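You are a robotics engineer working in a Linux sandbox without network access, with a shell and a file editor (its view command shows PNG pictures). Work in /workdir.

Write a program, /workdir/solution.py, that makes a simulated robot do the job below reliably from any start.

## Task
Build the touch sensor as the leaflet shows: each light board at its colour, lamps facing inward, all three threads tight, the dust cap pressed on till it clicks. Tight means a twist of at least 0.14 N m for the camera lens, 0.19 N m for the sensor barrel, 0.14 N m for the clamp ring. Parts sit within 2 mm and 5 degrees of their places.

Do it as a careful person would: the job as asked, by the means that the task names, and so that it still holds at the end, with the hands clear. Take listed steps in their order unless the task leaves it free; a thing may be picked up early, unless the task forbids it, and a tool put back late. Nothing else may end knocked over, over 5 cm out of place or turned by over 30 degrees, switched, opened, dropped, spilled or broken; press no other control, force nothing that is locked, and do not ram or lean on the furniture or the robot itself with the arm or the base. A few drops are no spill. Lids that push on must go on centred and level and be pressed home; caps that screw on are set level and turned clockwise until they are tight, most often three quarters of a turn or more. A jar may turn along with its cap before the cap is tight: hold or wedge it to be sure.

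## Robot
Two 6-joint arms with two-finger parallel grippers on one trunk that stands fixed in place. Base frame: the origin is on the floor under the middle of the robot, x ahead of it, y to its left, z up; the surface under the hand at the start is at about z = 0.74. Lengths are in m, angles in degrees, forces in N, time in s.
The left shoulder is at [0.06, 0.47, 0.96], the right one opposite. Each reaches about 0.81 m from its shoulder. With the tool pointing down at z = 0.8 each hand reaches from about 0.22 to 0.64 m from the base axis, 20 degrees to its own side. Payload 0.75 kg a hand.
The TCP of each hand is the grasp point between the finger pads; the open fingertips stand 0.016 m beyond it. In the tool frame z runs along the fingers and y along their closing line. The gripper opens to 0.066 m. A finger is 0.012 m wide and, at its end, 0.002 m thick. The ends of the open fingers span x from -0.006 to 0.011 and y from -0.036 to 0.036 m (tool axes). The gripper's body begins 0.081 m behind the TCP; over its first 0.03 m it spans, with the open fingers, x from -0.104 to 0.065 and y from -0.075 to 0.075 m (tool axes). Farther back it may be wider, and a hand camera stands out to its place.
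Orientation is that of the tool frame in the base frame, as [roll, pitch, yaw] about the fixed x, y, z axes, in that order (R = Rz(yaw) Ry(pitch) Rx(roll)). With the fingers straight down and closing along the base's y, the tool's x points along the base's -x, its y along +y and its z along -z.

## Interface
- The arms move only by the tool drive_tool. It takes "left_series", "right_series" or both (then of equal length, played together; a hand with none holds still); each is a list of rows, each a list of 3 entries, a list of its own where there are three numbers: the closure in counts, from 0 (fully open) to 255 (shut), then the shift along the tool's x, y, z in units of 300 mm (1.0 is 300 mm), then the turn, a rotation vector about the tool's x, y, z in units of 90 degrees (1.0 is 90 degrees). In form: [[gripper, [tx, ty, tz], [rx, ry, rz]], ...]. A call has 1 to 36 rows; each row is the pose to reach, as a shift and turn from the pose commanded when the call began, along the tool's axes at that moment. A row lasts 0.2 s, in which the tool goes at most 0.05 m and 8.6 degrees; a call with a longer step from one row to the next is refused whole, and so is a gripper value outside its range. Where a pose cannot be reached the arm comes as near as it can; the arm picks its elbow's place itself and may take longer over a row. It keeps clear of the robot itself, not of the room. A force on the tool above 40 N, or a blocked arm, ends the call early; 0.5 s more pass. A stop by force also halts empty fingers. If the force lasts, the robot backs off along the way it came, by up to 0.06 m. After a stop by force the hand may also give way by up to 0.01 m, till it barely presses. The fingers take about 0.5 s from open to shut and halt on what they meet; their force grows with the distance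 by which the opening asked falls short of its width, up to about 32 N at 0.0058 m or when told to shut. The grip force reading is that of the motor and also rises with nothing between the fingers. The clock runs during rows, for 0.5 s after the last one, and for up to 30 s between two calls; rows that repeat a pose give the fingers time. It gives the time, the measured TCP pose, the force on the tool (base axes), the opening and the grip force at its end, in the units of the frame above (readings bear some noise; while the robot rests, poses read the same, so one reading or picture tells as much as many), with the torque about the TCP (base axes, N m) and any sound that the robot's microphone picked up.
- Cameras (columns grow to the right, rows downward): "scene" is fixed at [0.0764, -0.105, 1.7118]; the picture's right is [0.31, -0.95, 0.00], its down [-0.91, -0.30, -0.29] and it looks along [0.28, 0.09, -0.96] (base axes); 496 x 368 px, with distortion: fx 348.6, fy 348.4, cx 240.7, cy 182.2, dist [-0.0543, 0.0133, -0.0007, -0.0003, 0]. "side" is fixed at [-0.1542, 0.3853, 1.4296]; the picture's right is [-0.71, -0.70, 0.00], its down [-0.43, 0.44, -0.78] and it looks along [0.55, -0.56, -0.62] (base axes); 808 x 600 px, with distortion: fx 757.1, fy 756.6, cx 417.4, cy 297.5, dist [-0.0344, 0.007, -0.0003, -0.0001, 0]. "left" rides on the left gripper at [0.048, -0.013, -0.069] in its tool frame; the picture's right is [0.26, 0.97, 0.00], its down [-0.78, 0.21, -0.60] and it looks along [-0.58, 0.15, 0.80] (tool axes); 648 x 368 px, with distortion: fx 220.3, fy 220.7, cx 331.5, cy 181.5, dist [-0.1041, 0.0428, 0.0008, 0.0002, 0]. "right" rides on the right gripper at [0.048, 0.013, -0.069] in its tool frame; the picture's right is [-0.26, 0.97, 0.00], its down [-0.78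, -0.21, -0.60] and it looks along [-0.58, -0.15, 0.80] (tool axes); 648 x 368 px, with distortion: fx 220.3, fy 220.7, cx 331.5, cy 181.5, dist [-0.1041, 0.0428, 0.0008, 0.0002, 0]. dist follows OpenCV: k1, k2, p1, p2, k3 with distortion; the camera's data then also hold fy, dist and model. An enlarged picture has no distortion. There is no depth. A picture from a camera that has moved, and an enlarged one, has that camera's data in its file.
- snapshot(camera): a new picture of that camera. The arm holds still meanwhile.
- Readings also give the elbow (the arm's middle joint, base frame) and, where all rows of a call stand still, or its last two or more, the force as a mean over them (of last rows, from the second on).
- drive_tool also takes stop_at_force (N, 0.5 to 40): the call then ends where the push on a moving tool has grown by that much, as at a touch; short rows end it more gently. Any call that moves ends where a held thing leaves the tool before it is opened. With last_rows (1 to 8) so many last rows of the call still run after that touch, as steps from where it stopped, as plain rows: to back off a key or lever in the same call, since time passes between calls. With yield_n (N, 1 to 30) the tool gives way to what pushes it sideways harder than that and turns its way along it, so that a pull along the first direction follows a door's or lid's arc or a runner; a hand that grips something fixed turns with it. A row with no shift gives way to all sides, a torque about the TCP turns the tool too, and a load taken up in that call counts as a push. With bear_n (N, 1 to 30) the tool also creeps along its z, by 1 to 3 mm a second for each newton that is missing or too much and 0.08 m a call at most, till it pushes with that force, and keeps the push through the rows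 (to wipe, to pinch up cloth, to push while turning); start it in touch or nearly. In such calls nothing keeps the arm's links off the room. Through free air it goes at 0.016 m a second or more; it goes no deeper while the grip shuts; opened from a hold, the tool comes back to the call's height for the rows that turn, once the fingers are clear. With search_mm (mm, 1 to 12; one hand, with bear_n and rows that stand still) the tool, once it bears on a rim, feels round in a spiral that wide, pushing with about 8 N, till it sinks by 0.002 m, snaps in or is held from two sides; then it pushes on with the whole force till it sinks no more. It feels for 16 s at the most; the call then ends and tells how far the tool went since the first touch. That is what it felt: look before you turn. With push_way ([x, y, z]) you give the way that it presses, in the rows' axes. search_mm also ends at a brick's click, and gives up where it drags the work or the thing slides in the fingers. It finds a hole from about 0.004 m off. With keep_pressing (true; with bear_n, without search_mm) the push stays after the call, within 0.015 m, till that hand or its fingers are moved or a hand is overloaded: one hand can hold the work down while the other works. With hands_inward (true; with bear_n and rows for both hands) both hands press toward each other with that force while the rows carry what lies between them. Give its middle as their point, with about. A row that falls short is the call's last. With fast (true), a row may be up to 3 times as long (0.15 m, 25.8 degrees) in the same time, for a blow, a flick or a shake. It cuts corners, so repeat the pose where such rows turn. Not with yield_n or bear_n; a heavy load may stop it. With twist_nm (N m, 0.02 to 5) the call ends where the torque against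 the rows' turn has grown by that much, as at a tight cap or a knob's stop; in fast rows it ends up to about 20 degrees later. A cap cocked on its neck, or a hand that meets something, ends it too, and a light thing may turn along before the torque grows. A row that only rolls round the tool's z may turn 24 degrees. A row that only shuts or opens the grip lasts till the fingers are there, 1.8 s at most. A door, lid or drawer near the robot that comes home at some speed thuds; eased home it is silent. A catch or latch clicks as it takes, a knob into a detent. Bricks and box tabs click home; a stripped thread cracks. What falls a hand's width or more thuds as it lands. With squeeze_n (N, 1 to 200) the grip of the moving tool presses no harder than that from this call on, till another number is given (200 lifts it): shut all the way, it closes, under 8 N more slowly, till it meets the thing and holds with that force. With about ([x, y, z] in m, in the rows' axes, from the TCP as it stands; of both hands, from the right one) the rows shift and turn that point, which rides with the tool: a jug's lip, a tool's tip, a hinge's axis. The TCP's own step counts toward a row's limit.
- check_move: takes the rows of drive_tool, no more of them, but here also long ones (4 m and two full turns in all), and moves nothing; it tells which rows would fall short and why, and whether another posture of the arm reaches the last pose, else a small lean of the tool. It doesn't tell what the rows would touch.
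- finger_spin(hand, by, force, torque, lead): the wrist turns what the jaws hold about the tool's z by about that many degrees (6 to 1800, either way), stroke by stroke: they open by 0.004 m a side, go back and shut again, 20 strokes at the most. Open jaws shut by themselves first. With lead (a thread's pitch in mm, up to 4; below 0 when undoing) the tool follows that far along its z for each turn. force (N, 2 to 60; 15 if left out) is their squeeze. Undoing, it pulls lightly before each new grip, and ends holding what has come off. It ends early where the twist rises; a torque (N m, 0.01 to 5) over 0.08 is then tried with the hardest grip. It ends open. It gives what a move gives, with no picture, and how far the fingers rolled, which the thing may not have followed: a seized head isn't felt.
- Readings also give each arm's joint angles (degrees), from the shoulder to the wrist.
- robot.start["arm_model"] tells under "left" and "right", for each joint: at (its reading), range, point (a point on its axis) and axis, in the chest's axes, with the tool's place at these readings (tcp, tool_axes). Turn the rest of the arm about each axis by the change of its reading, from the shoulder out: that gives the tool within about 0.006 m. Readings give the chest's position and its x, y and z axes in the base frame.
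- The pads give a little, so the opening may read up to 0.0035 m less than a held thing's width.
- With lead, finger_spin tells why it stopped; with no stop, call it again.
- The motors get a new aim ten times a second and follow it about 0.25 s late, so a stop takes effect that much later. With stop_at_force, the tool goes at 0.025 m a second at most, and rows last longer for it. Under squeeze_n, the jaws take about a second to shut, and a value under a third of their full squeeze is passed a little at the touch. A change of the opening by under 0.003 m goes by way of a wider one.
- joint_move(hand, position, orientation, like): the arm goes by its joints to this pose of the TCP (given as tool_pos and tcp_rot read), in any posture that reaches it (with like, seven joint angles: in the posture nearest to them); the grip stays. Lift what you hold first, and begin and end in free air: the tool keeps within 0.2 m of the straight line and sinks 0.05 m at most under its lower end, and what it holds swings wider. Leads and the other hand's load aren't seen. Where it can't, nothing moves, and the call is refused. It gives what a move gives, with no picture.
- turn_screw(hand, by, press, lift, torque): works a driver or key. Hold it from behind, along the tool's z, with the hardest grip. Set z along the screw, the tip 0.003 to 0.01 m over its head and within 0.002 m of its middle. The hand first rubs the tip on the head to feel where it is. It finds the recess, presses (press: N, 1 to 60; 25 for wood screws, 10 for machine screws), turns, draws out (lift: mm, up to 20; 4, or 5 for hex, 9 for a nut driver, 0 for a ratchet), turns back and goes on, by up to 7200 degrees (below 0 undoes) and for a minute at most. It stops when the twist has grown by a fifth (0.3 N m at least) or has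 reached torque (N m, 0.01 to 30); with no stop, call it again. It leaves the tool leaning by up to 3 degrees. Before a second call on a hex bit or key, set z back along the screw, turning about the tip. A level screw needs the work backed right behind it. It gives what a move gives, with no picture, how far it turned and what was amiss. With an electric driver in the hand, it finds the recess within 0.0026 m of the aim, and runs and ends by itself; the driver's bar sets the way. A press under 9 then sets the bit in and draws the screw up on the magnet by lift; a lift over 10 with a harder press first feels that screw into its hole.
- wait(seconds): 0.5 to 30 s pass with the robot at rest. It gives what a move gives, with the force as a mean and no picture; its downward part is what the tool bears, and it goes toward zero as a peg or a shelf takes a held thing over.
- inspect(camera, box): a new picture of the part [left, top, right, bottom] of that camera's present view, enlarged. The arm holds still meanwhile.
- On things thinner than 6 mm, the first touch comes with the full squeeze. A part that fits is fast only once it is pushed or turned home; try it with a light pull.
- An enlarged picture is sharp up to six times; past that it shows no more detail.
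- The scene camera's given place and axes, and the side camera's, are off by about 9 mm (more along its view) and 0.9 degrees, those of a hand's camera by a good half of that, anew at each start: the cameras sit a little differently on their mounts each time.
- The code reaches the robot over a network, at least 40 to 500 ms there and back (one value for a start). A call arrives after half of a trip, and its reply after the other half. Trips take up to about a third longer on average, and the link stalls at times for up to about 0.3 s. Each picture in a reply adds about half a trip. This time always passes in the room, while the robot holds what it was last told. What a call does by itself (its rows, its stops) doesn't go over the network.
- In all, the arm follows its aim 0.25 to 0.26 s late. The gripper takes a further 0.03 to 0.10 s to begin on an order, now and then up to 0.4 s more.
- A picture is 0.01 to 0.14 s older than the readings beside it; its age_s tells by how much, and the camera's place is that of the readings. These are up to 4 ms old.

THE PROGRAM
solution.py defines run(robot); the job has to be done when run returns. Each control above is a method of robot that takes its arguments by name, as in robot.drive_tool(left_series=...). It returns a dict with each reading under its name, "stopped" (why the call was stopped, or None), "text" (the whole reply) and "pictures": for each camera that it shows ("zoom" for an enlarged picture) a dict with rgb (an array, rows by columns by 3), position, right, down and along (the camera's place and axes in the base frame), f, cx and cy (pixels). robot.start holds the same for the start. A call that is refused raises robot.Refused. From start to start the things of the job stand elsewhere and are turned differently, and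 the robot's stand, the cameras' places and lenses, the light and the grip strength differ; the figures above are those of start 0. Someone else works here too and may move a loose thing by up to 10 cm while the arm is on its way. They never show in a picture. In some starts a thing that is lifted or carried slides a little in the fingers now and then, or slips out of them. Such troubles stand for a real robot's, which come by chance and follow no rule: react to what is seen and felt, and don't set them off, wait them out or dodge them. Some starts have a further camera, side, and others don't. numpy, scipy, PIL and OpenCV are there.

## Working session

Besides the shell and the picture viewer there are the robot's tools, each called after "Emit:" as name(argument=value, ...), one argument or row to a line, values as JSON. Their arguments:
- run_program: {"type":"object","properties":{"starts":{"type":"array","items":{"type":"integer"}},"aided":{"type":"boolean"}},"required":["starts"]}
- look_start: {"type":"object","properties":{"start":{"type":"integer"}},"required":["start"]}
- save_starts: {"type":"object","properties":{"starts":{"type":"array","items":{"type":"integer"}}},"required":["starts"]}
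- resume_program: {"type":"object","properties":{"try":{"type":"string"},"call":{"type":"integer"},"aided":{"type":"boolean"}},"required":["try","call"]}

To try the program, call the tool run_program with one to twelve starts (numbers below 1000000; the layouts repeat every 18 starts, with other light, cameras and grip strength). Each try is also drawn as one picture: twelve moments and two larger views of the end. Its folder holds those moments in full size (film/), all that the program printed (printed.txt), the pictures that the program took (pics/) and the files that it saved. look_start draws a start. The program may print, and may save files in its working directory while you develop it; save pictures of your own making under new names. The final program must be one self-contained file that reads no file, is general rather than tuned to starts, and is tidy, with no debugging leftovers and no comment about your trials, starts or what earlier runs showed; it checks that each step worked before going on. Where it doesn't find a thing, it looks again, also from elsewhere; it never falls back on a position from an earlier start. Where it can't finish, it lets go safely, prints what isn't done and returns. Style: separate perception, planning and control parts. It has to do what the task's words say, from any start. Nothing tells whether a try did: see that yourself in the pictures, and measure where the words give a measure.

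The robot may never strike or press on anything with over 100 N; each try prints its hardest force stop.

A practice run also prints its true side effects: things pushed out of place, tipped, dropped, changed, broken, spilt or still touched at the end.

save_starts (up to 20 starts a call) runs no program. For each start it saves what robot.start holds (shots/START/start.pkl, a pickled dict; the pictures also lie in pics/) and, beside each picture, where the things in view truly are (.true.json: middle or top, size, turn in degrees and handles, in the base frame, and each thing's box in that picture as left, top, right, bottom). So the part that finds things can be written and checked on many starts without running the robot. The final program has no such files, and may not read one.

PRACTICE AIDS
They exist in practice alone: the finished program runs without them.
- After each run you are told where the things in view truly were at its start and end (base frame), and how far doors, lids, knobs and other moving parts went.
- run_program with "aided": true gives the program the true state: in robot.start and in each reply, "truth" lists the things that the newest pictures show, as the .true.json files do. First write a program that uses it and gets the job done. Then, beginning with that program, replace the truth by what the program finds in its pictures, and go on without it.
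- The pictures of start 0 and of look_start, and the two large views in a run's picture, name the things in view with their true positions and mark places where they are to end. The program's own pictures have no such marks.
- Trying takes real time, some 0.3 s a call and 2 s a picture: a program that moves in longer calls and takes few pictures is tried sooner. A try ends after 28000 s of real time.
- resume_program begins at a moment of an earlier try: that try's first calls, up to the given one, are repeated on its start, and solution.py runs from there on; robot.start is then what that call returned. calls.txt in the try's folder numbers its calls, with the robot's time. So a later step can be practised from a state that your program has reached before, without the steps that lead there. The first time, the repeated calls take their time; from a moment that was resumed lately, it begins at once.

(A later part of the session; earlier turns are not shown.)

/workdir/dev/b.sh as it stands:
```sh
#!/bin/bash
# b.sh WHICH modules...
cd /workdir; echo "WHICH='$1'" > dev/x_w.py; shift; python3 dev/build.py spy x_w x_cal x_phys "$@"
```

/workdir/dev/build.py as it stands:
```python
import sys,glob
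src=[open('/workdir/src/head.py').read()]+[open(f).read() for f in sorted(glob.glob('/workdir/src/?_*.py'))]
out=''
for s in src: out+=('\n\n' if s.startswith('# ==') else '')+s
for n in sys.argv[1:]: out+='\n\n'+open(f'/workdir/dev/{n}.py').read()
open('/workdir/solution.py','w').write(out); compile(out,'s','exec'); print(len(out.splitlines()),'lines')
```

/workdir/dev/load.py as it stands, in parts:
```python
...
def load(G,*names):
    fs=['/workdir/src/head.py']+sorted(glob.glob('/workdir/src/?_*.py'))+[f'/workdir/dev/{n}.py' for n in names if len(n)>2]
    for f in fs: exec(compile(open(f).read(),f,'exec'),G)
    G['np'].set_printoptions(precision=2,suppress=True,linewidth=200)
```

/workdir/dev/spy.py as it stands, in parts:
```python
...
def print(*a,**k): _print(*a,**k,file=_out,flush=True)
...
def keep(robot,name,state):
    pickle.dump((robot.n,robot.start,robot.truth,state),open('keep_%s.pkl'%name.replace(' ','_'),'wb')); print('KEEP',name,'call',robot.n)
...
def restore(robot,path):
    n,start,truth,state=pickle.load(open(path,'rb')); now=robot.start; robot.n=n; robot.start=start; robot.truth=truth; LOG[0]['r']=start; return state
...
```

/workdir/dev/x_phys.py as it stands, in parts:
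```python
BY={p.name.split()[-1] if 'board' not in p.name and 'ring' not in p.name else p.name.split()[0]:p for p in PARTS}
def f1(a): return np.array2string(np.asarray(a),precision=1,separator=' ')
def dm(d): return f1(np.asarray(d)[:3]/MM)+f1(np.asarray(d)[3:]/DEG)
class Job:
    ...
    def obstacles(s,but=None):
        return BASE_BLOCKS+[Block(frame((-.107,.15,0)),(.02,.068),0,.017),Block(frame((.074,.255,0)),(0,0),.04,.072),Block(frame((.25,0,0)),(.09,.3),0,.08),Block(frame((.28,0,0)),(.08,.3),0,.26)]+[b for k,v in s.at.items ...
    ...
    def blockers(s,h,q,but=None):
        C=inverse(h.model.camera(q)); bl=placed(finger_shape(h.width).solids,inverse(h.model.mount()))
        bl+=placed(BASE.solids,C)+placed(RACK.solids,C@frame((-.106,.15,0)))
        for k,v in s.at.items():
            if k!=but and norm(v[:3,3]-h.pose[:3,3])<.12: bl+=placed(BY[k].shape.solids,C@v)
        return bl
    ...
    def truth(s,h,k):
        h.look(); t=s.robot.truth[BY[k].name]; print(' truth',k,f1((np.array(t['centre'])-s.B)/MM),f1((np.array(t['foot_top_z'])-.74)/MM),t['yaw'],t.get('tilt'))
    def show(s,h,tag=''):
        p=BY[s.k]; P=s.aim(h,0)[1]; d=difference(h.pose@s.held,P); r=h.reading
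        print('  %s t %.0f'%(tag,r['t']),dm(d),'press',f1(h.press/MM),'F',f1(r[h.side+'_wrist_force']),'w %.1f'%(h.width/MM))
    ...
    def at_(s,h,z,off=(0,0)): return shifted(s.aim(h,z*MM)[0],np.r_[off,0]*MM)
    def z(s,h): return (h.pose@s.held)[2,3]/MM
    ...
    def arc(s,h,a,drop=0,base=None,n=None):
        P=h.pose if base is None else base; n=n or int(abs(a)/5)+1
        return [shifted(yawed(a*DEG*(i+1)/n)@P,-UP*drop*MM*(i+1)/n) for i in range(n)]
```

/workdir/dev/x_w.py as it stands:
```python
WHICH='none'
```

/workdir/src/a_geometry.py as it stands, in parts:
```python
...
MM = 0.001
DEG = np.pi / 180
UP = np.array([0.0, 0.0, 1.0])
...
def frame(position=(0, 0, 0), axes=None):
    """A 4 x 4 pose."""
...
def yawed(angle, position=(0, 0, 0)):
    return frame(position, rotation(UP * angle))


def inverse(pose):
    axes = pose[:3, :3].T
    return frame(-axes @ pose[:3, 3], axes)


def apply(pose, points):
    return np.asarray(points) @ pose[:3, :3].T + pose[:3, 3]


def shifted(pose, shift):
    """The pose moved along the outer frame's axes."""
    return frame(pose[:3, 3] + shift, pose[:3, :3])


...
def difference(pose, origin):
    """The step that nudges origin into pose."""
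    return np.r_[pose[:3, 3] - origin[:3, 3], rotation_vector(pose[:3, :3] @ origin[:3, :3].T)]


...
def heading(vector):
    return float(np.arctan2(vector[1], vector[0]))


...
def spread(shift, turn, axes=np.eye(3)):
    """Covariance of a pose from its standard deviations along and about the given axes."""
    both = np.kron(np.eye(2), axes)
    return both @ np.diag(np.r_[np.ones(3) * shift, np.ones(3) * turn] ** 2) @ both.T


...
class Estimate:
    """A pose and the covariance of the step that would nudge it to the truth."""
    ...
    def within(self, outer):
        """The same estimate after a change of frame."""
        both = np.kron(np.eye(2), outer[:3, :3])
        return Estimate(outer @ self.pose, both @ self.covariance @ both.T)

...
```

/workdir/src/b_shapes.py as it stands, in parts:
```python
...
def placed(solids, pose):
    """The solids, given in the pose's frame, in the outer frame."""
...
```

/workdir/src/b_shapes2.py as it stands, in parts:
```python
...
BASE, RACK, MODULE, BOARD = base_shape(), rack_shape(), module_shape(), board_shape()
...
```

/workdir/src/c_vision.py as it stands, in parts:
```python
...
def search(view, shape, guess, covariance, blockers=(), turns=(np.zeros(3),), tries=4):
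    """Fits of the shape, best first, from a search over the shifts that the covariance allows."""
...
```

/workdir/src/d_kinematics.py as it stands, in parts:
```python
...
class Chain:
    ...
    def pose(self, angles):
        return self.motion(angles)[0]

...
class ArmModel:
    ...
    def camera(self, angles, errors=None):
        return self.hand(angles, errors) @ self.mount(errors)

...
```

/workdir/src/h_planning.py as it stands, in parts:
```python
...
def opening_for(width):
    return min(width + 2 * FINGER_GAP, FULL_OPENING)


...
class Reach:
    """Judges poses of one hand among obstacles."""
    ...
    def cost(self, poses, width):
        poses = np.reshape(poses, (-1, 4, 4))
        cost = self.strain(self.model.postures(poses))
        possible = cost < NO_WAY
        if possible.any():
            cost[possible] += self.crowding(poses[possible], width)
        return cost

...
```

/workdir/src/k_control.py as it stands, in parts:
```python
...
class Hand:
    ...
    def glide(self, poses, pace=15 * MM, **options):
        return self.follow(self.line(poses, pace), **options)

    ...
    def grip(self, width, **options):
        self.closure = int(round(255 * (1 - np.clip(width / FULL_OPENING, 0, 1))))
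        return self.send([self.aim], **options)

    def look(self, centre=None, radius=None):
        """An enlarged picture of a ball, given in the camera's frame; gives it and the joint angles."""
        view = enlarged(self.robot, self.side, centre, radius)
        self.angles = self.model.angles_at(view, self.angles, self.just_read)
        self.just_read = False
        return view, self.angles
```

Emit:
run_program(
  starts=[8,11],
  aided=true,
)

```text
start 8: the program ran to its end; ended at 190 s after 93 calls; force stops 0; side effects: ts lens is still touched; picture: runs/026_start8/film.png
truly, at the start (base frame, m): camera module middle [0.35, -0.057, 0.751], turned 165.0 degrees; diffuser ring middle [0.586, -0.026, 0.746], turned 165.0 degrees; red light board middle [0.392, 0.102, 0.76], turned -90.0 degrees; green light board middle [0.392, 0.198, 0.76], turned -90.0 degrees; blue light board middle [0.392, 0.15, 0.76], turned -90.0 degrees; clear window middle [0.383, 0.044, 0.746], turned -87.0 degrees; gel dome middle [0.369, -0.238, 0.749], turned 180.0 degrees; camera lens middle [0.474, -0.229, 0.746], turned -177.0 degrees; sensor barrel middle [0.406, -0.152, 0.761], turned -76.0 degrees; clamp ring middle [0.55, 0.099, 0.749], turned -60.0 degrees; dust cap middle [0.521, -0.161, 0.749], turned 170.0 degrees; tennis ball middle [0.573, 0.255, 0.777], turned -90.0 degrees; orange plug middle [0.494, 0.358, 0.746], turned -90.0 degrees; orange lead middle [0.396, 0.4, 0.743]; orange plug middle [0.494, 0.442, 0.746], turned -90.0 degrees
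truly, at the end (base frame, m): camera module middle [0.499, 0.001, 0.769], turned 90.0 degrees; diffuser ring middle [0.586, -0.026, 0.746], turned 165.0 degrees; red light board middle [0.392, 0.102, 0.76], turned -90.0 degrees; green light board middle [0.392, 0.198, 0.76], turned -90.0 degrees; blue light board middle [0.392, 0.15, 0.76], turned -90.0 degrees; clear window middle [0.383, 0.044, 0.746], turned -87.0 degrees; gel dome middle [0.369, -0.238, 0.749], turned 180.0 degrees; camera lens middle [0.499, 0.001, 0.784], turned -3.0 degrees; sensor barrel middle [0.406, -0.152, 0.761], turned -76.0 degrees; clamp ring middle [0.55, 0.099, 0.749], turned -60.0 degrees; dust cap middle [0.521, -0.161, 0.749], turned 170.0 degrees; sensor leaflet middle [0.766, 0.021, 0.873], turned -90.0 degrees; tennis ball middle [0.573, 0.255, 0.777], turned -90.0 degrees; green lead middle [0.396, 0.543, 0.743]; green plug middle [0.495, 0.585, 0.747], turned -90.0 degrees; white plug middle [0.494, 0.645, 0.746], turned -90.0 degrees
real 297 s, cpu 7 s

start 11: the program ran to its end; ended at 174 s after 92 calls; force stops 0; side effects: ts lens is still touched; picture: runs/026_start11/film.png
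truly, at the start (base frame, m): camera module middle [0.38, 0.271, 0.751], turned -83.0 degrees; diffuser ring middle [0.377, 0.157, 0.746], turned 157.0 degrees; red light board middle [0.342, 0.152, 0.76], turned -90.0 degrees; green light board middle [0.342, 0.248, 0.76], turned -90.0 degrees; blue light board middle [0.342, 0.2, 0.76], turned -90.0 degrees; clear window middle [0.278, -0.124, 0.746], turned 85.0 degrees; gel dome middle [0.368, -0.135, 0.749], turned 93.0 degrees; camera lens middle [0.564, 0.031, 0.746], turned -127.0 degrees; sensor barrel middle [0.418, 0.337, 0.761], turned 59.0 degrees; clamp ring middle [0.421, -0.055, 0.749], turned 165.0 degrees; dust cap middle [0.469, -0.167, 0.749], turned 20.0 degrees; tennis ball middle [0.523, 0.305, 0.777], turned -90.0 degrees; orange plug middle [0.444, 0.408, 0.746], turned -90.0 degrees; orange lead middle [0.346, 0.45, 0.743]; orange plug middle [0.444, 0.492, 0.746], turned -90.0 degrees; green plug middle [0.445, 0.551, 0.747], turned -90.0 degrees
truly, at the end (base frame, m): camera module middle [0.448, 0.05, 0.769], turned 90.0 degrees; diffuser ring middle [0.377, 0.157, 0.746], turned 157.0 degrees; red light board middle [0.342, 0.152, 0.76], turned -90.0 degrees; green light board middle [0.342, 0.248, 0.76], turned -90.0 degrees; blue light board middle [0.342, 0.2, 0.76], turned -90.0 degrees; clear window middle [0.278, -0.124, 0.746], turned 85.0 degrees; gel dome middle [0.368, -0.135, 0.749], turned 93.0 degrees; camera lens middle [0.448, 0.05, 0.784], turned -146.0 degrees; sensor barrel middle [0.418, 0.337, 0.761], turned 59.0 degrees; clamp ring middle [0.421, -0.055, 0.749], turned 165.0 degrees; dust cap middle [0.469, -0.167, 0.749], turned 20.0 degrees; sensor leaflet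 middle [0.713, 0.066, 0.873], turned -85.0 degrees; tennis ball middle [0.523, 0.305, 0.777], turned -90.0 degrees; orange plug middle [0.444, 0.408, 0.746], turned -90.0 degrees; white cloth tray middle [0.508, -0.375, 0.757], turned -90.0 degrees; orange lead middle [0.346, 0.45, 0.743]
real 275 s, cpu 6 s
```

```bash
cd /workdir; grep -v -E "base 0|fingers 0|TEXT \[\]" runs/026_start8/out.txt | cut -c1-260; echo; grep -v -E "base 0|fingers 0|TEXT|travel|locate" runs/026_start11/out.txt | cut -c1-200
```

```text
left [ 0.22 -0.12 -0.63 -2.7   1.97 -1.97 -2.15 -6.23 -5.21  0.13  0.42 -0.64 -3.66  1.01  0.84 -0.18  0.29  0.15]
 travel None [0.2 0.9 1.4][ 0.1 -0.5 -0.1] [-30.7 -16.7 115.3   3.2  79.4  -8.1]
right [ 0.27  0.42 -0.33 -3.17  0.48  3.67 -4.11  7.44  0.11 -0.25 -0.33  0.75 -0.52  3.2  -0.33 -0.1  -0.18  0.33]
KEEP cal call 47
PICK module left lean 35 cost 0.7 Hold(azimuth=0, width=0.0178, low=0.011)
 travel None [-1.4 -1.   0.2][-0.4 -0.3 -0.4] [-30.3 -16.  114.9   3.   80.6 -12.6]
 travel None [-0.4  2.9 -5.1][0.2 0.3 0. ] [ 70.1  48.3  73.5 -39.   43.9  84.2]
 locate module 0.92 110 [-0.8  0.4 -0.1][-0.  -0.2  0.2] at [-148.8  -56.6   -0.1][ -0.2  -0.  165.2]
 locate module 0.87 110 [ 0.  -0.1 -0. ][ 0.  -0.1  0. ] at [-148.7  -56.6   -0.2][ -0.4  -0.1 165.2]
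 settle 1 [-0.4  0.1 -0.5][0.3 0.3 0.1]
 grip 16.9 32.4 [0.6 2.2 0. ][-0.5  0.2  0.2]
 inhand module 0.80 79 [-0.8 -0.2  0.3][ 0.6 -0.7 -0.3] sd [0.8 0.5 1.5][2.5 2.4 2.2] w 16.9
 travel None [-0.2  1.1 -0.9][ 0.3 -0.1 -0.4] [ 38.   53.2  58.3  36.1  49.1 -67. ]
 inhand module 0.78 79 [ 0.3  0.1 -0. ][-0.3  1.  -0.1] sd [0.8 0.4 1.5][2.4 2.6 2.2] w 16.9
   both 0.90 0.85 slip [ 0.3 -0.  -0. ][-0.2 -0.9  1.2] flex [ 0. -0. -0.][-0.1 -0.1 -0.1] part [-0.6  2.3 32.9][ 1.1 -0.7  1.4]
  above t 132 [ 1.3  0.9 26.6][ 0.2 -0.1 -0. ] press [ 0.1 -0.5  0.4] F [-12.6   9.1   4.6] w 16.9
  down t 136 [ 0.7  0.1 17.8][ 0.  -0.1  0.1] press [-0.3 -0.  -1. ] F [-9.1  7.9  7.9] w 16.9
   both 0.88 0.84 slip [-0.2  0.1  0. ][ 0.1  0.4 -0.6] flex [ 0.1 -0.1 -0. ][-0.1 -0.1 -0.1] part [ 0.3 -0.1 17.9][ 0.   0.3 -0.6]
 release at [0.2 0.  0.2][ 0.3  0.2 89.5]
 opened [ 0.1  0.  -2.6][ 0.3  0.3 89.5]
 truth module [-1.  0. 29.] [18. 40.] 89.0 0
PICK lens right lean 30 cost 0.7 Hold(azimuth=0, width=0.0162, low=0.004)
 travel None [-0.5  0.5  0.7][ 0.2 -0.5  0.1] [-30.6 -16.9 115.6   3.1  79.3  -7.8]
 travel None [-2.6  0.2 -1.1][0.1 0.1 0. ] [ 38.8  50.9  67.1 -19.1  82.3 132.9]
 locate lens 0.78 88 [ 0.4 -0.4  0.4][ 0.1  0.  -0. ] at [ -23.6 -229.4    0.4][ 0.1  0.  -0. ]
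 locate lens 0.70 88 [-0.   0.3  0.1][0.1 0.1 0. ] at [ -23.6 -229.1    0.6][0.2 0.1 0. ]
 settle 2 [1.7 1.9 0.8][ 0.6 -0.4 -0. ]
 grip 14.8 31.6 [-0.3 -0.3 -0.3][ 0.1 -0.1  0. ]
 inhand lens 0.67 66 [-0.5  0.1  0.5][-0.6  0.3  0.4] sd [1.  0.5 1.7][ 7.7  1.9 13.2] w 14.8
 travel None [-1.6  0.2 -2. ][-0.3  0.2  0.4] [ 39.9  51.4  58.4  27.7  48.9 -55.8]
 inhand lens 0.64 65 [ 0.1 -0.3  0.2][ 0.4 -0.4 -0.3] sd [1.2 0.6 2. ][4.9 2.  8.1] w 14.8
   both 0.80 0.85 slip [ 0.2  0.  -0.1][-0.1 -0.9 -0. ] flex [ 0.   0.  -0.2][-0.   0.1 -0. ] part [-0.1 -0.3 44.9][-0.  -1.2 -0.1]
KEEP lens call 85
  44 t 180 [-0.  -0.4 42.9][-0.3 -0.1 -0. ] press [0.1 0.2 0.4] F [-20.5 -16.1   3. ] w 14.8
  41 t 182 [ 0.7 -0.4 39.3][ 0.1 -0.3  0. ] press [-0.4 -0.1 -0.1] F [5.8 5.8 3.3] w 14.8
  39 t 183 [ 0.6 -0.5 38.4][-0.1  0.  -0.1] press [0. 0. 0.] F [-6.6 -6.   3.2] w 14.8
  37 t 185 [ 0.8  0.7 37.8][ 0.1 -0.3 -0.3] press [-0.3  0.2 -0.7] F [10.4  7.3  6.8] w 14.8
  35 t 187 [ 0.8  0.8 37.9][ 0.  -0.1 -0.1] press [-0.4  0.3 -0.7] F [-18.4 -14.3   6.7] w 14.8
  34 t 190 [ 1.2  1.5 37.6][ 0.7 -0.  -0.3] press [-0.2 -0.9 -2.7] F [-0.2  0.6  9.5] w 14.8
   both 0.81 0.82 slip [-0.  -0.2 -0. ][-1.3  0.1  0. ] flex [-0.1  0.1 -0. ][0.  0.1 0. ] part [ 1.   1.5 37.8][-0.6  0.2 -0.3]
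 truth lens [ 0.  1. 44.] [38. 50.] -3.0 1

left [ 0.12  0.22  0.07 -2.57  2.31  0.59  6.05 -6.14  0.02  0.29 -0.36 -0.57  5.14 -2.34 -4.84 -0.13  0.08 -0.03]
right [ -0.47   0.38   0.4    5.35  -0.92   0.94  11.51 -12.41   7.96   0.21  -0.55  -1.06   4.81   1.85  -2.76  -0.25  -0.14   0.06]
KEEP cal call 47
PICK module left lean 10 cost 0.0 Hold(azimuth=0, width=0.0178, low=0.011)
 settle 1 [-2.3  1.3 -1.4][0.  0.2 0.2]
 grip 16.8 33.3 [ 0.2 -0.9 -0.4][0.2 0.1 0.1]
 inhand module 0.79 80 [-0.2  0.   0.7][-0.1  0.3 -0.3] sd [0.8 0.6 1.7][2.3 2.5 2.8] w 16.8
 inhand module 0.84 80 [ 0.1  0.1 -0. ][-0.1 -0.1 -0. ] sd [0.8 0.6 1.6][2.2 1.9 2.6] w 16.8
   both 0.84 0.86 slip [ 0.  -0.1  0. ][-0.1 -0.1  0. ] flex [-0.2  0.1 -0. ][ 0. -0. -0.] part [-1.6  1.1 33.4][ 0.3 -0.  -0.3]
  above t 133 [ 0.2  0.9 26.4][-0.   0.2  0.2] press [0.1 0.1 0. ] F [ 2.8 -3.1  4.8] w 16.8
  down t 137 [-0.7  0.2 18.6][-0.3 -0.1  0.3] press [-0.7  1.1 -4.3] F [-3.7  5.3  6. ] w 16.8
   both 0.81 0.84 slip [0.2 0.  0.7][ 0.4 -1.9  0.1] flex [-0.2  0.2 -0. ][-0.  0. -0.] part [-0.5  0.4 19.2][ 0.1 -1.9  0.4]
 release at [-0.3  0.3  1.4][-1.4 -1.6 90.4]
 opened [-1.1  0.9 -1.4][-1.1 -1.7 90.2]
 truth module [-1.  1. 29.] [18. 40.] 90.0 0
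PICK lens left lean 25 cost 1.5 Hold(azimuth=0, width=0.0162, low=0.004)
 settle 1 [ 0.5 -0.6  1. ][-0.4 -0.3 -0. ]
 grip 14.7 33.4 [-0.3 -0.7 -0.5][ 0.1 -0.  -0.1]
 inhand lens 0.60 70 [-0.6  0.2  1. ][ 0.5  0.4 -0.2] sd [1.2 0.5 1.8][ 7.   2.1 13.6] w 14.7
 inhand lens 0.61 68 [-0.3  0.1  0.5][-0.  -0.2  0. ] sd [1.2 0.6 1.9][4.5 2.1 8.4] w 14.7
   both 0.77 0.87 slip [ 0.  -0.  -0.1][ 0.2 -0.8 -0. ] flex [ 0.  -0.1  0.1][ 0.  -0.1  0. ] part [-0.9  1.8 46.3][ 0.6 -0.6 -0.2]
KEEP lens call 84
  44 t 163 [ 2.8 -0.4 43.8][-0.1 -0.5  0. ] press [-0.3 -0.4  0.1] F [-9.2  7.6  3.2] w 14.7
  41 t 166 [-0.2  0.6 38.4][0.3 0.1 0. ] press [-0.6 -0.1 -0.3] F [ 4.4 -3.1  3.7] w 14.7
  39 t 167 [ 0.2 -0.3 38.8][-0.  -0.  -0.1] press [-0.2  0.2 -0.3] F [ 7.1 -8.1 -2.3] w 14.7
  37 t 169 [ 0.1 -0.5 37.9][-0.3  0.   0.2] press [-0.   0.4 -1. ] F [-2.2  2.2  5.7] w 14.7
  35 t 171 [ 0.6 -0.9 37.7][-0.2 -0.3 -0.1] press [-0.4  0.4 -2.1] F [-11.6  10.    5.7] w 14.7
  34 t 173 [ 1.1 -1.3 37.6][-0.3 -0.4 -0.3] press [-0.5  0.5 -2.8] F [-4.1  4.8  8.1] w 14.5
   both 0.81 0.85 slip [-0.2  0.1  0. ][0.8 0.5 0. ] flex [0.  0.1 0.2][ 0.  -0.1  0. ] part [ 0.8 -1.3 37.8][ 0.5  0.  -0.3]
 truth lens [-1. -0. 44.] [38. 50.] -146.0 1
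```

```bash
cd /workdir; cat >> dev/x_phys.py <<'E'
    def tr(s,h,k=None):
        h.look(); t=s.robot.truth[BY[k or s.k].name]; return 'truth %s %s yaw %s tilt %s'%(f1((np.array(t['centre'])-s.B)[:2]/MM),f1((np.array(t['foot_top_z'])-.74)/MM),t['yaw'],t.get('tilt'))
    def tw(s,h,tag,A):
        r=h.reading; P=h.pose@s.held
        print('  %s t %.0f'%(tag,r['t']),'yaw %.1f'%(difference(h.pose,A)[5]/DEG),f1(P[:3,3]/MM),'T',np.array(r[h.side+'_ft_torque']),'F',f1(r[h.side+'_wrist_force']),'lag',f1(h.lag/DEG),'w %.1f'%(h.width/MM),r['stopped'] or '',[l for l in r['text'].split('\n') if 'sound' in l or 'heard' in l] or '')
E
cat > dev/x_1.py <<'E'
def go(robot):
    J=restore(robot,f'/workdir/runs/{WHICH}/keep_lens.pkl'); h=J.H[J.active]
    h.glide([J.at_(h,46),J.at_(h,42)],pace=.003); h.glide([J.at_(h,36.5)],pace=.0012); J.show(h,'down'); print(J.tr(h))
    A=J.at_(h,0); z=J.z(h); stops=0
    for n in range(12):
        for j in range(2):
            B=shifted(yawed(difference(h.pose,A)[5])@A,UP*(z-1)*MM)
            st=h.glide(J.arc(h,-30,0,B),pace=.014,twist_nm=.15); J.tw(h,str(n),A); z=min(z,J.z(h))
            if st: print(h.reading['text'][:300]); stops+=1; break
        print(J.tr(h))
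        if stops>=2: break
        h.grip(.026); B=shifted(yawed(difference(h.pose,A)[5])@A,UP*(z+.5)*MM)
        h.glide(J.arc(h,-difference(h.pose,A)[5]/DEG,0,B),pace=.025); h.grip(0); J.tw(h,'regrip',A)
        J.held=inverse(h.pose)@yawed(heading((h.pose@J.held)[:3,0]),(0,0,z*MM)); A=J.at_(h,0)
E
dev/b.sh 026_start8 x_1
```

```text
1274 lines
```

Emit:
resume_program(
  try="026_start8",
  call=85,
  aided=true,
)

```text
start 8: the program ran to its end; ended at 381 s after 75 calls; force stops 0; side effects: ts lens is still touched; picture: runs/027_start8/film.png
truly, at the start (base frame, m): camera module middle [0.35, -0.057, 0.751], turned 165.0 degrees; diffuser ring middle [0.586, -0.026, 0.746], turned 165.0 degrees; red light board middle [0.392, 0.102, 0.76], turned -90.0 degrees; green light board middle [0.392, 0.198, 0.76], turned -90.0 degrees; blue light board middle [0.392, 0.15, 0.76], turned -90.0 degrees; clear window middle [0.383, 0.044, 0.746], turned -87.0 degrees; gel dome middle [0.369, -0.238, 0.749], turned 180.0 degrees; camera lens middle [0.474, -0.229, 0.746], turned -177.0 degrees; sensor barrel middle [0.406, -0.152, 0.761], turned -76.0 degrees; clamp ring middle [0.55, 0.099, 0.749], turned -60.0 degrees; dust cap middle [0.521, -0.161, 0.749], turned 170.0 degrees; tennis ball middle [0.573, 0.255, 0.777], turned -90.0 degrees; orange plug middle [0.494, 0.358, 0.746], turned -90.0 degrees; orange lead middle [0.396, 0.4, 0.743]; orange plug middle [0.494, 0.442, 0.746], turned -90.0 degrees
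truly, at the end (base frame, m): camera module middle [0.498, 0.0, 0.769], turned 88.0 degrees; diffuser ring middle [0.586, -0.026, 0.746], turned 165.0 degrees; red light board middle [0.392, 0.102, 0.76], turned -90.0 degrees; green light board middle [0.392, 0.198, 0.76], turned -90.0 degrees; blue light board middle [0.392, 0.15, 0.76], turned -90.0 degrees; clear window middle [0.383, 0.044, 0.746], turned -87.0 degrees; gel dome middle [0.369, -0.238, 0.749], turned 180.0 degrees; camera lens middle [0.499, 0.0, 0.783], turned 36.0 degrees; sensor barrel middle [0.406, -0.152, 0.761], turned -76.0 degrees; clamp ring middle [0.55, 0.099, 0.749], turned -60.0 degrees; dust cap middle [0.521, -0.161, 0.749], turned 170.0 degrees; sensor leaflet middle [0.766, 0.021, 0.873], turned -90.0 degrees; tennis ball middle [0.573, 0.255, 0.777], turned -90.0 degrees; green lead middle [0.396, 0.543, 0.743]; green plug middle [0.495, 0.585, 0.747], turned -90.0 degrees; white plug middle [0.494, 0.645, 0.746], turned -90.0 degrees
real 285 s, cpu 1 s
```

```bash
cd /workdir; cut -c1-200 runs/027_start8/out.txt
```

```text
  down t 182 [ 0.7  0.2 38.1][-0.   0.1  0. ] press [0.4 0.2 0.1] F [-12.3  -8.4   4.5] w 14.8
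truth [-1.  0.] [38. 51.] yaw -2.0 tilt 1
  0 t 189 yaw -30.0 [ 0.  -0.3 38.6] T [ 0.05  0.02 -0.01] F [16.6 14.7 -7.3] lag [-0.2  2.8  0.1 -0.   0.2 -0.2] w 14.8  
  0 t 195 yaw -60.0 [ 0.5 -0.1 38.2] T [0.02 0.06 0.  ] F [-10.1 -12.9   4. ] lag [-0.3  0.3  0.7  0.3 -0.1 -0.4] w 14.8  
truth [-1.  0.] [38. 51.] yaw -61.0 tilt 1
  regrip t 202 yaw 0.2 [-0.5 -0.6 37.6] T [ 0.21 -0.24 -0.18] F [-19.9 -15.9   2.2] lag [ 0.1  0.5  0.6  0.   0.2 -0.1] w 14.8  
  1 t 208 yaw -29.9 [-0.2 -0.3 38.2] T [-0.04  0.15  0.02] F [14.7 12.7 -6.5] lag [-0.2  2.7  0.3 -0.1  0.1  0. ] w 14.4  
  1 t 213 yaw -59.6 [ 0.1 -0.1 38. ] T [ 0.34 -0.18  0.14] F [-13.4 -18.    3.8] lag [-0.2  0.1  1.1  0.1 -0.3 -0.5] w 14.4  
truth [-1.  0.] [38. 51.] yaw -117.0 tilt 1
  regrip t 220 yaw -0.1 [ 0.1 -0.7 38.4] T [ 0.18 -0.2  -0.18] F [-20.3 -15.2   2.6] lag [ 0.1  0.4  0.6 -0.2  0.2  0.4] w 14.4  
  2 t 226 yaw -30.0 [ 0.3  0.2 38.1] T [-0.28  0.39  0.09] F [18.2 16.4 -4.9] lag [-0.2  2.8  0.2  0.2 -0.  -0.5] w 14.4  
  2 t 230 yaw -60.1 [ 0.4  0.1 37.8] T [0.02 0.13 0.01] F [-11.7 -14.5   5.8] lag [-0.2  0.3  0.7  0.1  0.  -0.2] w 14.4  
truth [-1.  0.] [38. 50.] yaw -174.0 tilt 1
  regrip t 237 yaw 0.1 [ 0.5 -0.6 37.8] T [ 0.19 -0.24 -0.17] F [-20.  -16.    3.8] lag [ 0.1  0.5  0.5 -0.2  0.2  0.1] w 14.4  
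  3 t 242 yaw -29.6 [-0.   0.5 38.1] T [-0.19  0.33  0.04] F [19.2 16.5 -5.9] lag [-0.2  2.8  0.1  0.3  0.2 -0.6] w 14.4  
  3 t 246 yaw -59.7 [ 0.3  0.5 37.9] T [-0.29  0.32 -0.15] F [-0.1 -0.7  5.2] lag [-0.2  0.3  0.6  0.3  0.1 -0.4] w 14.4  
truth [-1.  0.] [38. 50.] yaw 127.0 tilt 1
  regrip t 253 yaw 0.3 [-0.2 -0.6 36.8] T [-0.21  0.17  0.16] F [-7.  -4.8  2.4] lag [ 0.1  0.5  0.7 -0.1  0.1 -0.2] w 14.4  
  4 t 258 yaw -29.5 [ 0.1  0.5 37.6] T [-0.16  0.28  0.05] F [18.6 15.9 -7.3] lag [-0.2  3.  -0.2  0.2  0.4 -0.6] w 14.4  
  4 t 262 yaw -59.4 [-0.   0.4 37.2] T [ 0.32 -0.06  0.08] F [-14.6 -19.8   4.3] lag [-0.2  0.2  1.1  0.  -0.4 -0.1] w 14.4  
truth [-1.  0.] [38. 50.] yaw 68.0 tilt 0
  regrip t 268 yaw 0.0 [ 0.4  0.1 35.4] T [-0.05 -0.15 -0.03] F [-18.8 -15.2   4.4] lag [ 0.1  0.8  0.2 -0.2  0.3  0.2] w 14.4  
  5 t 274 yaw -29.7 [ 0.1 -0.  37.5] T [-0.04  0.13  0.04] F [11.7  9.8 -5.9] lag [-0.2  2.8  0.2  0.3  0.1 -0.8] w 14.4  
  5 t 278 yaw -59.9 [ 0.2  0.6 36.9] T [ 0.24 -0.11  0.09] F [-14.8 -19.9   4.9] lag [-0.1  0.3  0.7 -0.4 -0.1  0.3] w 14.4  
truth [0. 0.] [38. 50.] yaw 11.0 tilt 2
  regrip t 285 yaw -0.1 [-0.3 -0.2 36. ] T [ 0.22 -0.22 -0.17] F [-18.7 -15.    2.4] lag [ 0.1  0.5  0.9 -0.2 -0.2  0.2] w 14.0  
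  6 t 291 yaw -30.1 [ 0.1 -0.1 37.2] T [-0.02  0.14  0.03] F [14.6 14.1 -6.7] lag [-0.2  2.8  0.2  0.1  0.2 -0.3] w 14.0  
  6 t 294 yaw -59.9 [ 0.3  0.3 37. ] T [ 0.28 -0.12  0.08] F [-14.8 -20.    5.3] lag [-0.2  0.4  0.5  0.3  0.2 -0.7] w 14.0  
truth [0. 0.] [37. 50.] yaw -45.0 tilt 2
  regrip t 301 yaw 0.2 [ 1.  1. 37.] T [-0.28  0.26  0.21] F [1.1 1.7 4.3] lag [ 0.2  0.6  0.4 -0.2 -0.1  0. ] w 14.4  
  7 t 305 yaw -29.9 [-0.4  0.1 36.7] T [-0.02 -0.09  0.01] F [11.9 10.4 -6.1] lag [-0.1  2.9  0.2 -0.5  0.1  0.2] w 14.4  
  7 t 309 yaw -59.4 [-0.4  0.3 36.4] T [ 0.22 -0.31  0.18] F [-14.  -17.9   3.5] lag [-0.3  0.1  1.2  0.3 -0.6 -0.9] w 14.4  
truth [ 0. -1.] [37. 51.] yaw -102.0 tilt 3
  regrip t 316 yaw -0.1 [-0.5  0.3 35.4] T [ 0.23 -0.2  -0.2 ] F [-19.5 -16.    3.4] lag [ 0.2  0.6  0.6 -0.5  0.   0.6] w 14.4  
  8 t 322 yaw -30.0 [ 0.2  0.2 36.4] T [-0.23  0.38  0.06] F [16.2 13.4 -6. ] lag [-0.3  3.  -0.2  0.3  0.5 -0.5] w 14.4  
  8 t 325 yaw -60.2 [-0.7 -0.2 36.2] T [-0.04  0.09 -0.02] F [ -6.7 -10.1   3.8] lag [-0.2  0.1  1.2 -0.  -0.4  0. ] w 14.4  
truth [-1. -1.] [38. 51.] yaw -157.0 tilt 3
  regrip t 332 yaw 0.1 [-0.1  0.7 36.1] T [ 0.22 -0.21 -0.19] F [-21.1 -16.3   3.2] lag [ 0.2  0.6  0.4 -0.2  0.1  0.2] w 14.8  
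  9 t 338 yaw -29.7 [-0.2 -0.1 36.6] T [ 0.2  -0.16 -0.06] F [13.2 10.1 -8.1] lag [-0.3  2.7  0.5  0.6 -0.2 -0.8] w 14.8  
  9 t 341 yaw -59.5 [ 0.   0.3 36.2] T [ 0.2  -0.05  0.04] F [-6.4 -8.9  4.3] lag [-0.2  0.1  1.2 -0.  -0.6 -0.3] w 14.8  
truth [-1.  0.] [37. 50.] yaw 146.0 tilt 2
  regrip t 348 yaw -0.1 [ 0.3 -0.8 35.7] T [-0.16  0.07  0.02] F [-8.6 -7.2  2.6] lag [ 0.   0.5  0.8  0.  -0.1  0.1] w 14.4  
  10 t 354 yaw -30.3 [ 0.  -0.2 36.7] T [-0.21  0.29  0.06] F [21.  16.8 -7.2] lag [-0.2  2.7  0.6  0.1 -0.3 -0.2] w 14.4  
  10 t 359 yaw -60.1 [-0.   0.  35.9] T [ 0.13 -0.26  0.16] F [-16.1 -19.9   4.8] lag [-0.3  0.2  1.1  0.3 -0.4 -0.5] w 14.4  
truth [ 0. -1.] [37. 50.] yaw 93.0 tilt 4
  regrip t 366 yaw 0.2 [-0.8  0.8 37. ] T [-0.27  0.24  0.18] F [-6.9 -4.3  4.3] lag [0.2 0.4 0.7 0.1 0.1 0. ] w 14.8  
  11 t 370 yaw -29.7 [ 0.2  0.  35.6] T [-0.24  0.38  0.09] F [19.6 17.2 -7.2] lag [-0.2  3.   0.  -0.   0.3 -0.2] w 14.8  
  11 t 374 yaw -59.8 [ 0.2 -0.  35.3] T [ 0.27 -0.09  0.06] F [-13.6 -17.7   3.9] lag [-0.2  0.3  0.8 -0.  -0.1 -0.2] w 14.8  
truth [-1.  0.] [37. 49.] yaw 34.0 tilt 1
  regrip t 381 yaw -0.2 [ 0.4 -0.  35.6] T [ 0.15 -0.25 -0.16] F [-19.  -13.9   3.2] lag [ 0.2  0.5  0.7 -0.3 -0.1  0.5] w 14.8  
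```

```bash
cd /workdir; cat >> dev/x_phys.py <<'E'
    def span(s,h,A,limit=2.5):
        a=np.arange(-150,151,5); c=Reach(h.model,s.obstacles()).cost(np.array([yawed(x*DEG)@A for x in a]),opening_for(s.T.hold.width))
        lo=hi=30; limit=max(limit,c[30]+.5)
        while lo>0 and c[lo-1]<limit: lo-=1
        while hi<60 and c[hi+1]<limit: hi+=1
        return a[lo],a[hi]
    def onaxis(s,h,k,z):
        p=BY[k]; est=Estimate(frame((0,0,z*MM)),spread(.8*MM,1.5*DEG)); C=h.model.camera(h.angles); v,q=h.look(apply(inverse(C),UP*(z*MM)),.036 if p.radius<.015 else .05); C=h.model.camera(q)
        e=est.within(inverse(C)); bl=s.blockers(h,q,k); f=search(v,p.shape,e.pose,e.covariance,bl)[0]
        b=search(v,BASE,inverse(C),spread(1*MM,.4*DEG),bl[:2]+placed(p.shape.solids,f.pose)+bl[2+len(BASE.solids):])[0]
        t=s.robot.truth[p.name]
        print('   seen %.2f %.2f'%(f.support,b.support),dm(difference(inverse(b.pose)@f.pose,np.eye(4))),'truth',f1((np.array(t['foot_top_z'])-.74)/MM),t['yaw'],t.get('tilt'))
        return (C@f.pose)[2,3]/MM
    def stroke(s,h,A,a,z0,z1,**k):
        a0=difference(h.pose,A)[5]/DEG; n=int(abs(a-a0)/4)+1
        return h.glide([shifted(yawed((a0+(a-a0)*(i+1)/n)*DEG)@A,UP*MM*(z0+(z1-z0)*(i+1)/n)) for i in range(n)],pace=.027,**k)
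    def screw(s,h,z,pitch,strokes,twist,stop=1):
        A=s.at_(h,0); lo,hi=s.span(h,shifted(A,UP*z*MM)); print('span',lo,hi); stops=0; total=0
        for n in range(strokes):
            a0=difference(h.pose,A)[5]/DEG
            st=s.stroke(h,A,lo,z-1,z-1-pitch*(a0-lo)/360,twist_nm=twist); a=a0-difference(h.pose,A)[5]/DEG; total+=a; z-=pitch*a/360; s.tw(h,'%d %.0f'%(n,total),A)
            if st:
                print(h.reading['text'][:200]); stops+=1
                if stops>=stop: return A,z
            h.grip(opening_for(s.T.hold.width)); s.stroke(h,A,hi,z+.5,z+.5)
            if n%2==0: z=(z+s.onaxis(h,s.k,z))/2
            h.grip(0)
        return A,z
E
cat > dev/x_1.py <<'E'
def go(robot):
    J=restore(robot,f'/workdir/runs/{WHICH}/keep_lens.pkl'); h=J.H[J.active]
    h.glide([J.at_(h,46),J.at_(h,42)],pace=.003); h.glide([J.at_(h,36.5)],pace=.0012); J.show(h,'down')
    J.A,J.zz=J.screw(h,38,.5,24,.12,2); keep(robot,'tight',J)
E
dev/b.sh 026_start8 x_1
```

```text
1292 lines
```

Emit:
resume_program(
  try="026_start8",
  call=85,
  aided=true,
)

```text
start 8: the program ran to its end; ended at 544 s after 110 calls; force stops 0; side effects: none; picture: runs/028_start8/film.png
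truly, at the start (base frame, m): camera module middle [0.35, -0.057, 0.751], turned 165.0 degrees; diffuser ring middle [0.586, -0.026, 0.746], turned 165.0 degrees; red light board middle [0.392, 0.102, 0.76], turned -90.0 degrees; green light board middle [0.392, 0.198, 0.76], turned -90.0 degrees; blue light board middle [0.392, 0.15, 0.76], turned -90.0 degrees; clear window middle [0.383, 0.044, 0.746], turned -87.0 degrees; gel dome middle [0.369, -0.238, 0.749], turned 180.0 degrees; camera lens middle [0.474, -0.229, 0.746], turned -177.0 degrees; sensor barrel middle [0.406, -0.152, 0.761], turned -76.0 degrees; clamp ring middle [0.55, 0.099, 0.749], turned -60.0 degrees; dust cap middle [0.521, -0.161, 0.749], turned 170.0 degrees; tennis ball middle [0.573, 0.255, 0.777], turned -90.0 degrees; orange plug middle [0.494, 0.358, 0.746], turned -90.0 degrees; orange lead middle [0.396, 0.4, 0.743]; orange plug middle [0.494, 0.442, 0.746], turned -90.0 degrees
truly, at the end (base frame, m): camera module middle [0.501, 0.097, 0.75], turned -88.0 degrees; diffuser ring middle [0.586, -0.026, 0.746], turned 165.0 degrees; red light board middle [0.392, 0.102, 0.76], turned -90.0 degrees; green light board middle [0.392, 0.198, 0.76], turned -90.0 degrees; blue light board middle [0.392, 0.15, 0.76], turned -90.0 degrees; clear window middle [0.383, 0.044, 0.746], turned -87.0 degrees; gel dome middle [0.369, -0.238, 0.749], turned 180.0 degrees; camera lens middle [0.501, 0.082, 0.748], turned 2.0 degrees; sensor barrel middle [0.406, -0.152, 0.761], turned -76.0 degrees; clamp ring middle [0.55, 0.099, 0.749], turned -60.0 degrees; dust cap middle [0.521, -0.161, 0.749], turned 170.0 degrees; sensor leaflet middle [0.766, 0.021, 0.873], turned -90.0 degrees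; tennis ball middle [0.573, 0.255, 0.777], turned -90.0 degrees; green lead middle [0.396, 0.543, 0.743]; green plug middle [0.495, 0.585, 0.747], turned -90.0 degrees; white plug middle [0.494, 0.645, 0.746], turned -90.0 degrees
real 314 s, cpu 4 s
```

```bash
cd /workdir; cut -c1-200 runs/028_start8/out.txt
```

```text
  down t 182 [ 0.5  0.5 38.2][-0.   0.2 -0.1] press [0.5 0.2 0.2] F [-20.1 -16.9   3.9] w 14.8
span -85 15
  0 85 t 189 yaw -84.8 [ 0.6 -0.3 37.9] T [ 0.13 -0.28  0.18] F [-12.9 -19.6   3.1] lag [-0.2 -0.   1.4 -0.  -0.7 -0.3] w 14.8  
   seen 0.84 0.85 [ 0.1  0.3 38.2][ 0.2 -0.3  0.1] truth [38. 50.] -87.0 0
  1 185 t 202 yaw -84.8 [-0.5 -0.1 36.2] T [ 0.35 -0.11  0.19] F [-16.  -23.9   2.6] lag [-0.2 -0.   1.8 -0.  -1.  -0. ] w 14.8  
  2 285 t 218 yaw -85.2 [-0.1  1.1 37.6] T [ 0.28 -0.02  0.12] F [-16.9 -25.6   4.1] lag [-0.1  0.6  0.2  0.2  0.3 -0.3] w 14.8  
   seen 0.86 0.84 [ 0.2  0.1 37.8][0.1 0.  0. ] truth [38. 50.] 80.0 0
  3 385 t 234 yaw -85.0 [-0.3  0.1 36.3] T [0.21 0.   0.11] F [-11.5 -17.7   3.8] lag [-0.2  0.3  1.   0.1 -0.3 -0.2] w 14.4  
  4 485 t 248 yaw -85.2 [-1.5 -0.2 34.6] T [ 0.33 -0.04  0.1 ] F [-17.5 -24.6   3. ] lag [-0.1  0.4  1.   0.3 -0.1 -0.1] w 0.0  
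   seen 0.39 0.84 [-0.6  0.9 38.3][ 0.7 -0.8  0.1] truth [-1. 18.] 2.0 95
  5 585 t 263 yaw -85.0 [-0.6  0.5 36. ] T [ 0.28 -0.14  0.1 ] F [-16.6 -24.9   3.3] lag [-0.1  0.5  0.7  0.2 -0.1 -0.3] w 0.0  
  6 685 t 279 yaw -85.1 [-0.4 -0.1 35.7] T [ 0.34 -0.03  0.13] F [-18.5 -25.3   3.2] lag [-0.3  0.4  1.   0.5 -0.3 -0.3] w 0.0  
   seen 0.38 0.84 [-0.9  0.2 39.4][1.3 1.5 0.1] truth [-1. 18.] 2.0 95
  7 785 t 296 yaw -84.9 [-0.4 -0.4 36.1] T [ 0.29 -0.09  0.17] F [-16.6 -24.8   2.6] lag [-0.3  0.2  1.6  0.3 -0.8 -0.1] w 0.0  
  8 885 t 312 yaw -84.8 [-0.2  0.7 36.7] T [ 0.31 -0.09  0.13] F [-16.9 -25.4   3.3] lag [-0.2  0.4  0.9  0.4 -0.4 -0.4] w 0.0  
   seen 0.37 0.85 [ 0.3  0.1 39.2][-0.6  0.2  0. ] truth [-1. 18.] 2.0 95
  9 986 t 326 yaw -85.1 [-0.5 -0.  36.8] T [ 0.33 -0.11  0.18] F [-17.4 -24.4   4. ] lag [-0.2  0.3  1.3  0.2 -0.5  0. ] w 0.0  
  10 1086 t 340 yaw -85.0 [-0.9 -0.5 35.9] T [ 0.32 -0.09  0.15] F [-17.1 -25.1   2.6] lag [-0.2  0.3  1.4  0.2 -0.5 -0.1] w 0.0  
   seen 0.39 0.84 [-0.8  0.6 38.9][-2.4  0.9 -0. ] truth [-1. 18.] 2.0 95
  11 1186 t 355 yaw -84.8 [-0.  -0.6 36.8] T [ 0.27 -0.11  0.13] F [-17.  -24.6   2.8] lag [-0.3  0.2  1.5  0.3 -0.7 -0.3] w 0.0  
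  12 1286 t 368 yaw -84.9 [-0.2  0.6 36. ] T [ 0.31 -0.07  0.13] F [-18.1 -25.3   3.1] lag [-0.2  0.4  1.3  0.3 -0.7 -0.2] w 0.0  
   seen 0.33 0.84 [ 0.3  0.2 39.4][-2.1 -1.3  0. ] truth [-1. 18.] 2.0 95
  13 1387 t 383 yaw -85.0 [-0.8  0.9 37.4] T [ 0.35 -0.05  0.14] F [-17.2 -25.1   2.8] lag [-0.1  0.5  0.8  0.2 -0.1 -0.1] w 0.0  
  14 1487 t 399 yaw -84.8 [-0.4 -0.1 37.3] T [ 0.3  -0.14  0.17] F [-16.7 -24.7   2.1] lag [-0.2  0.2  1.5  0.2 -0.6 -0.2] w 0.0  
   seen 0.35 0.85 [-0.8  0.5 39.1][-0.1 -0.5  0. ] truth [-1. 18.] 2.0 95
  15 1587 t 415 yaw -84.7 [-1.  -0.4 36.5] T [ 0.31 -0.03  0.12] F [-17.  -24.5   3. ] lag [-0.3 -0.1  2.2  0.3 -1.2 -0.1] w 0.0  
  16 1687 t 431 yaw -84.9 [ 0.3  0.7 36.4] T [ 0.33 -0.13  0.16] F [-17.2 -25.    2.6] lag [-0.2  0.6  0.9  0.2 -0.4 -0.2] w 0.0  
   seen 0.33 0.85 [-0.3  0.7 39.4][0.  0.5 0.1] truth [-1. 18.] 2.0 95
  17 1787 t 444 yaw -85.0 [-0.4  0.1 37. ] T [ 0.27 -0.12  0.15] F [-17.9 -24.8   2.4] lag [-0.2  0.4  1.2  0.2 -0.5 -0. ] w 0.0  
  18 1888 t 459 yaw -85.0 [-0.6  0.7 37.9] T [ 0.27 -0.07  0.14] F [-17.3 -25.    3.1] lag [-0.2  0.5  0.7  0.4 -0.1 -0.4] w 0.0  
   seen 0.33 0.84 [-0.4  0.1 40.2][ 0.5 -0.7  0. ] truth [-1. 18.] 2.0 95
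  19 1988 t 475 yaw -85.1 [-1.   0.1 37. ] T [ 0.29 -0.07  0.15] F [-16.2 -25.2   2.6] lag [-0.1  0.3  1.3  0.1 -0.5  0.1] w 0.0  
  20 2089 t 490 yaw -85.1 [-0.9  1.  37.9] T [ 0.29 -0.09  0.17] F [-17.7 -24.    2.2] lag [-0.1  0.3  1.3  0.2 -0.6  0.2] w 0.0  
   seen 0.35 0.85 [-0.4 -0.  39.7][ 0.6 -0.3  0.1] truth [-1. 18.] 2.0 95
  21 2189 t 506 yaw -85.2 [-0.7 -0.1 37.5] T [ 0.33 -0.05  0.11] F [-16.6 -24.7   3. ] lag [-0.2  0.3  1.2  0.4 -0.4  0. ] w 0.0  
  22 2290 t 521 yaw -85.1 [-0.1  0.1 37.9] T [ 0.39 -0.11  0.11] F [-17.4 -25.3   2.9] lag [-0.2  0.3  1.3  0.2 -0.6  0.1] w 0.0  
   seen 0.36 0.84 [-1.   0.2 39.6][1.  0.6 0. ] truth [-1. 18.] 2.0 95
  23 2390 t 537 yaw -85.0 [-1.3  0.6 37.3] T [ 0.31 -0.05  0.14] F [-17.4 -24.8   2.1] lag [-0.1  0.3  1.4  0.2 -0.6  0.2] w 0.0  
KEEP tight call 195
```

```bash
cd /workdir; ls runs/028_start8/film; cat > /tmp/l.py <<'E'
import sys,pickle,numpy as np
L=pickle.load(open(f'/workdir/runs/{sys.argv[1]}/log.pkl','rb')); a,b=int(sys.argv[2]),int(sys.argv[3]); side=sys.argv[4]
for e in L:
    if e['tag']=='call' and a<=e['n']<=b:
        r=e['r']
        if 't' in r and side+'_tool_pos' in r:
            k=e['args'].get(side+'_series',[[None]])
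            print(e['n'],e['name'],len(k),k[-1][0],r['t'],r[side+'_tool_pos'],r[side+'_tcp_rot'],r[side+'_grip_width'],r[side+'_gripper_force'],r['stopped'],[l for l in r['text'].split('\n') if not l.startswith(('left','right','t:','chest','truth'))],{x:y for x,y in r.items() if not x.startswith(('left','right','chest','t','stopped'))})
        else: print(e['n'],e['name'],[(t['name'],t['centre'],t.get('tilt')) for t in r.get('truth',[]) if 'camera' in t['name']])
E
python3 /tmp/l.py 028_start8 96 110 right
```

```text
00_177s.png
01_202s.png
02_218s.png
03_248s.png
04_279s.png
05_312s.png
06_332s.png
07_375s.png
08_422s.png
09_475s.png
10_506s.png
11_544s.png
96 drive_tool 1 255 209.7 [0.5024, -0.0101, 0.8085] [179.0, 32.2, -84.3] 0.0148 32.0 None [] {}
97 drive_tool 22 255 218.0 [0.4907, -0.0025, 0.7996] [178.2, 26.4, 175.5] 0.0148 32.4 None [] {}
98 drive_tool 1 154 219.4 [0.4907, -0.0025, 0.7992] [178.2, 26.4, 175.5] 0.0266 0.0 None [] {}
99 drive_tool 22 154 224.5 [0.5037, -0.0103, 0.8071] [178.9, 32.2, -84.7] 0.0266 0.0 None [] {}
100 inspect [('camera module', [0.498, 0.0, 0.769], 0), ('camera lens', [0.498, 0.0, 0.784], 0)]
101 drive_tool 1 255 226.1 [0.5037, -0.0103, 0.8072] [178.9, 32.2, -84.6] 0.0144 31.8 None [] {}
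102 drive_tool 22 255 233.6 [0.4904, -0.0036, 0.7984] [178.1, 26.5, 175.6] 0.0144 31.3 None [] {}
103 drive_tool 1 154 234.7 [0.4896, -0.0042, 0.7977] [178.3, 26.4, 175.7] 0.0266 0.0 None [] {}
104 drive_tool 22 154 239.8 [0.5032, -0.0115, 0.8089] [179.0, 32.2, -84.6] 0.0266 0.0 None [] {}
105 drive_tool 1 255 240.9 [0.5051, -0.012, 0.8085] [178.9, 32.2, -84.5] 0.0 24.9 None [] {}
106 drive_tool 22 255 248.0 [0.4893, -0.0039, 0.7967] [178.2, 26.2, 175.5] 0.0 25.0 None [] {}
107 drive_tool 1 154 249.1 [0.4895, -0.004, 0.7972] [178.3, 26.2, 175.5] 0.0259 0.0 None [] {}
108 drive_tool 22 154 254.2 [0.5037, -0.0109, 0.8064] [178.8, 32.2, -84.9] 0.0259 0.0 None [] {}
109 inspect [('camera module', [0.501, 0.097, 0.75], 95), ('camera lens', [0.501, 0.082, 0.748], 95)]
110 drive_tool 1 255 255.8 [0.5042, -0.0102, 0.8075] [178.9, 32.2, -84.6] 0.0 24.7 None [] {}
```

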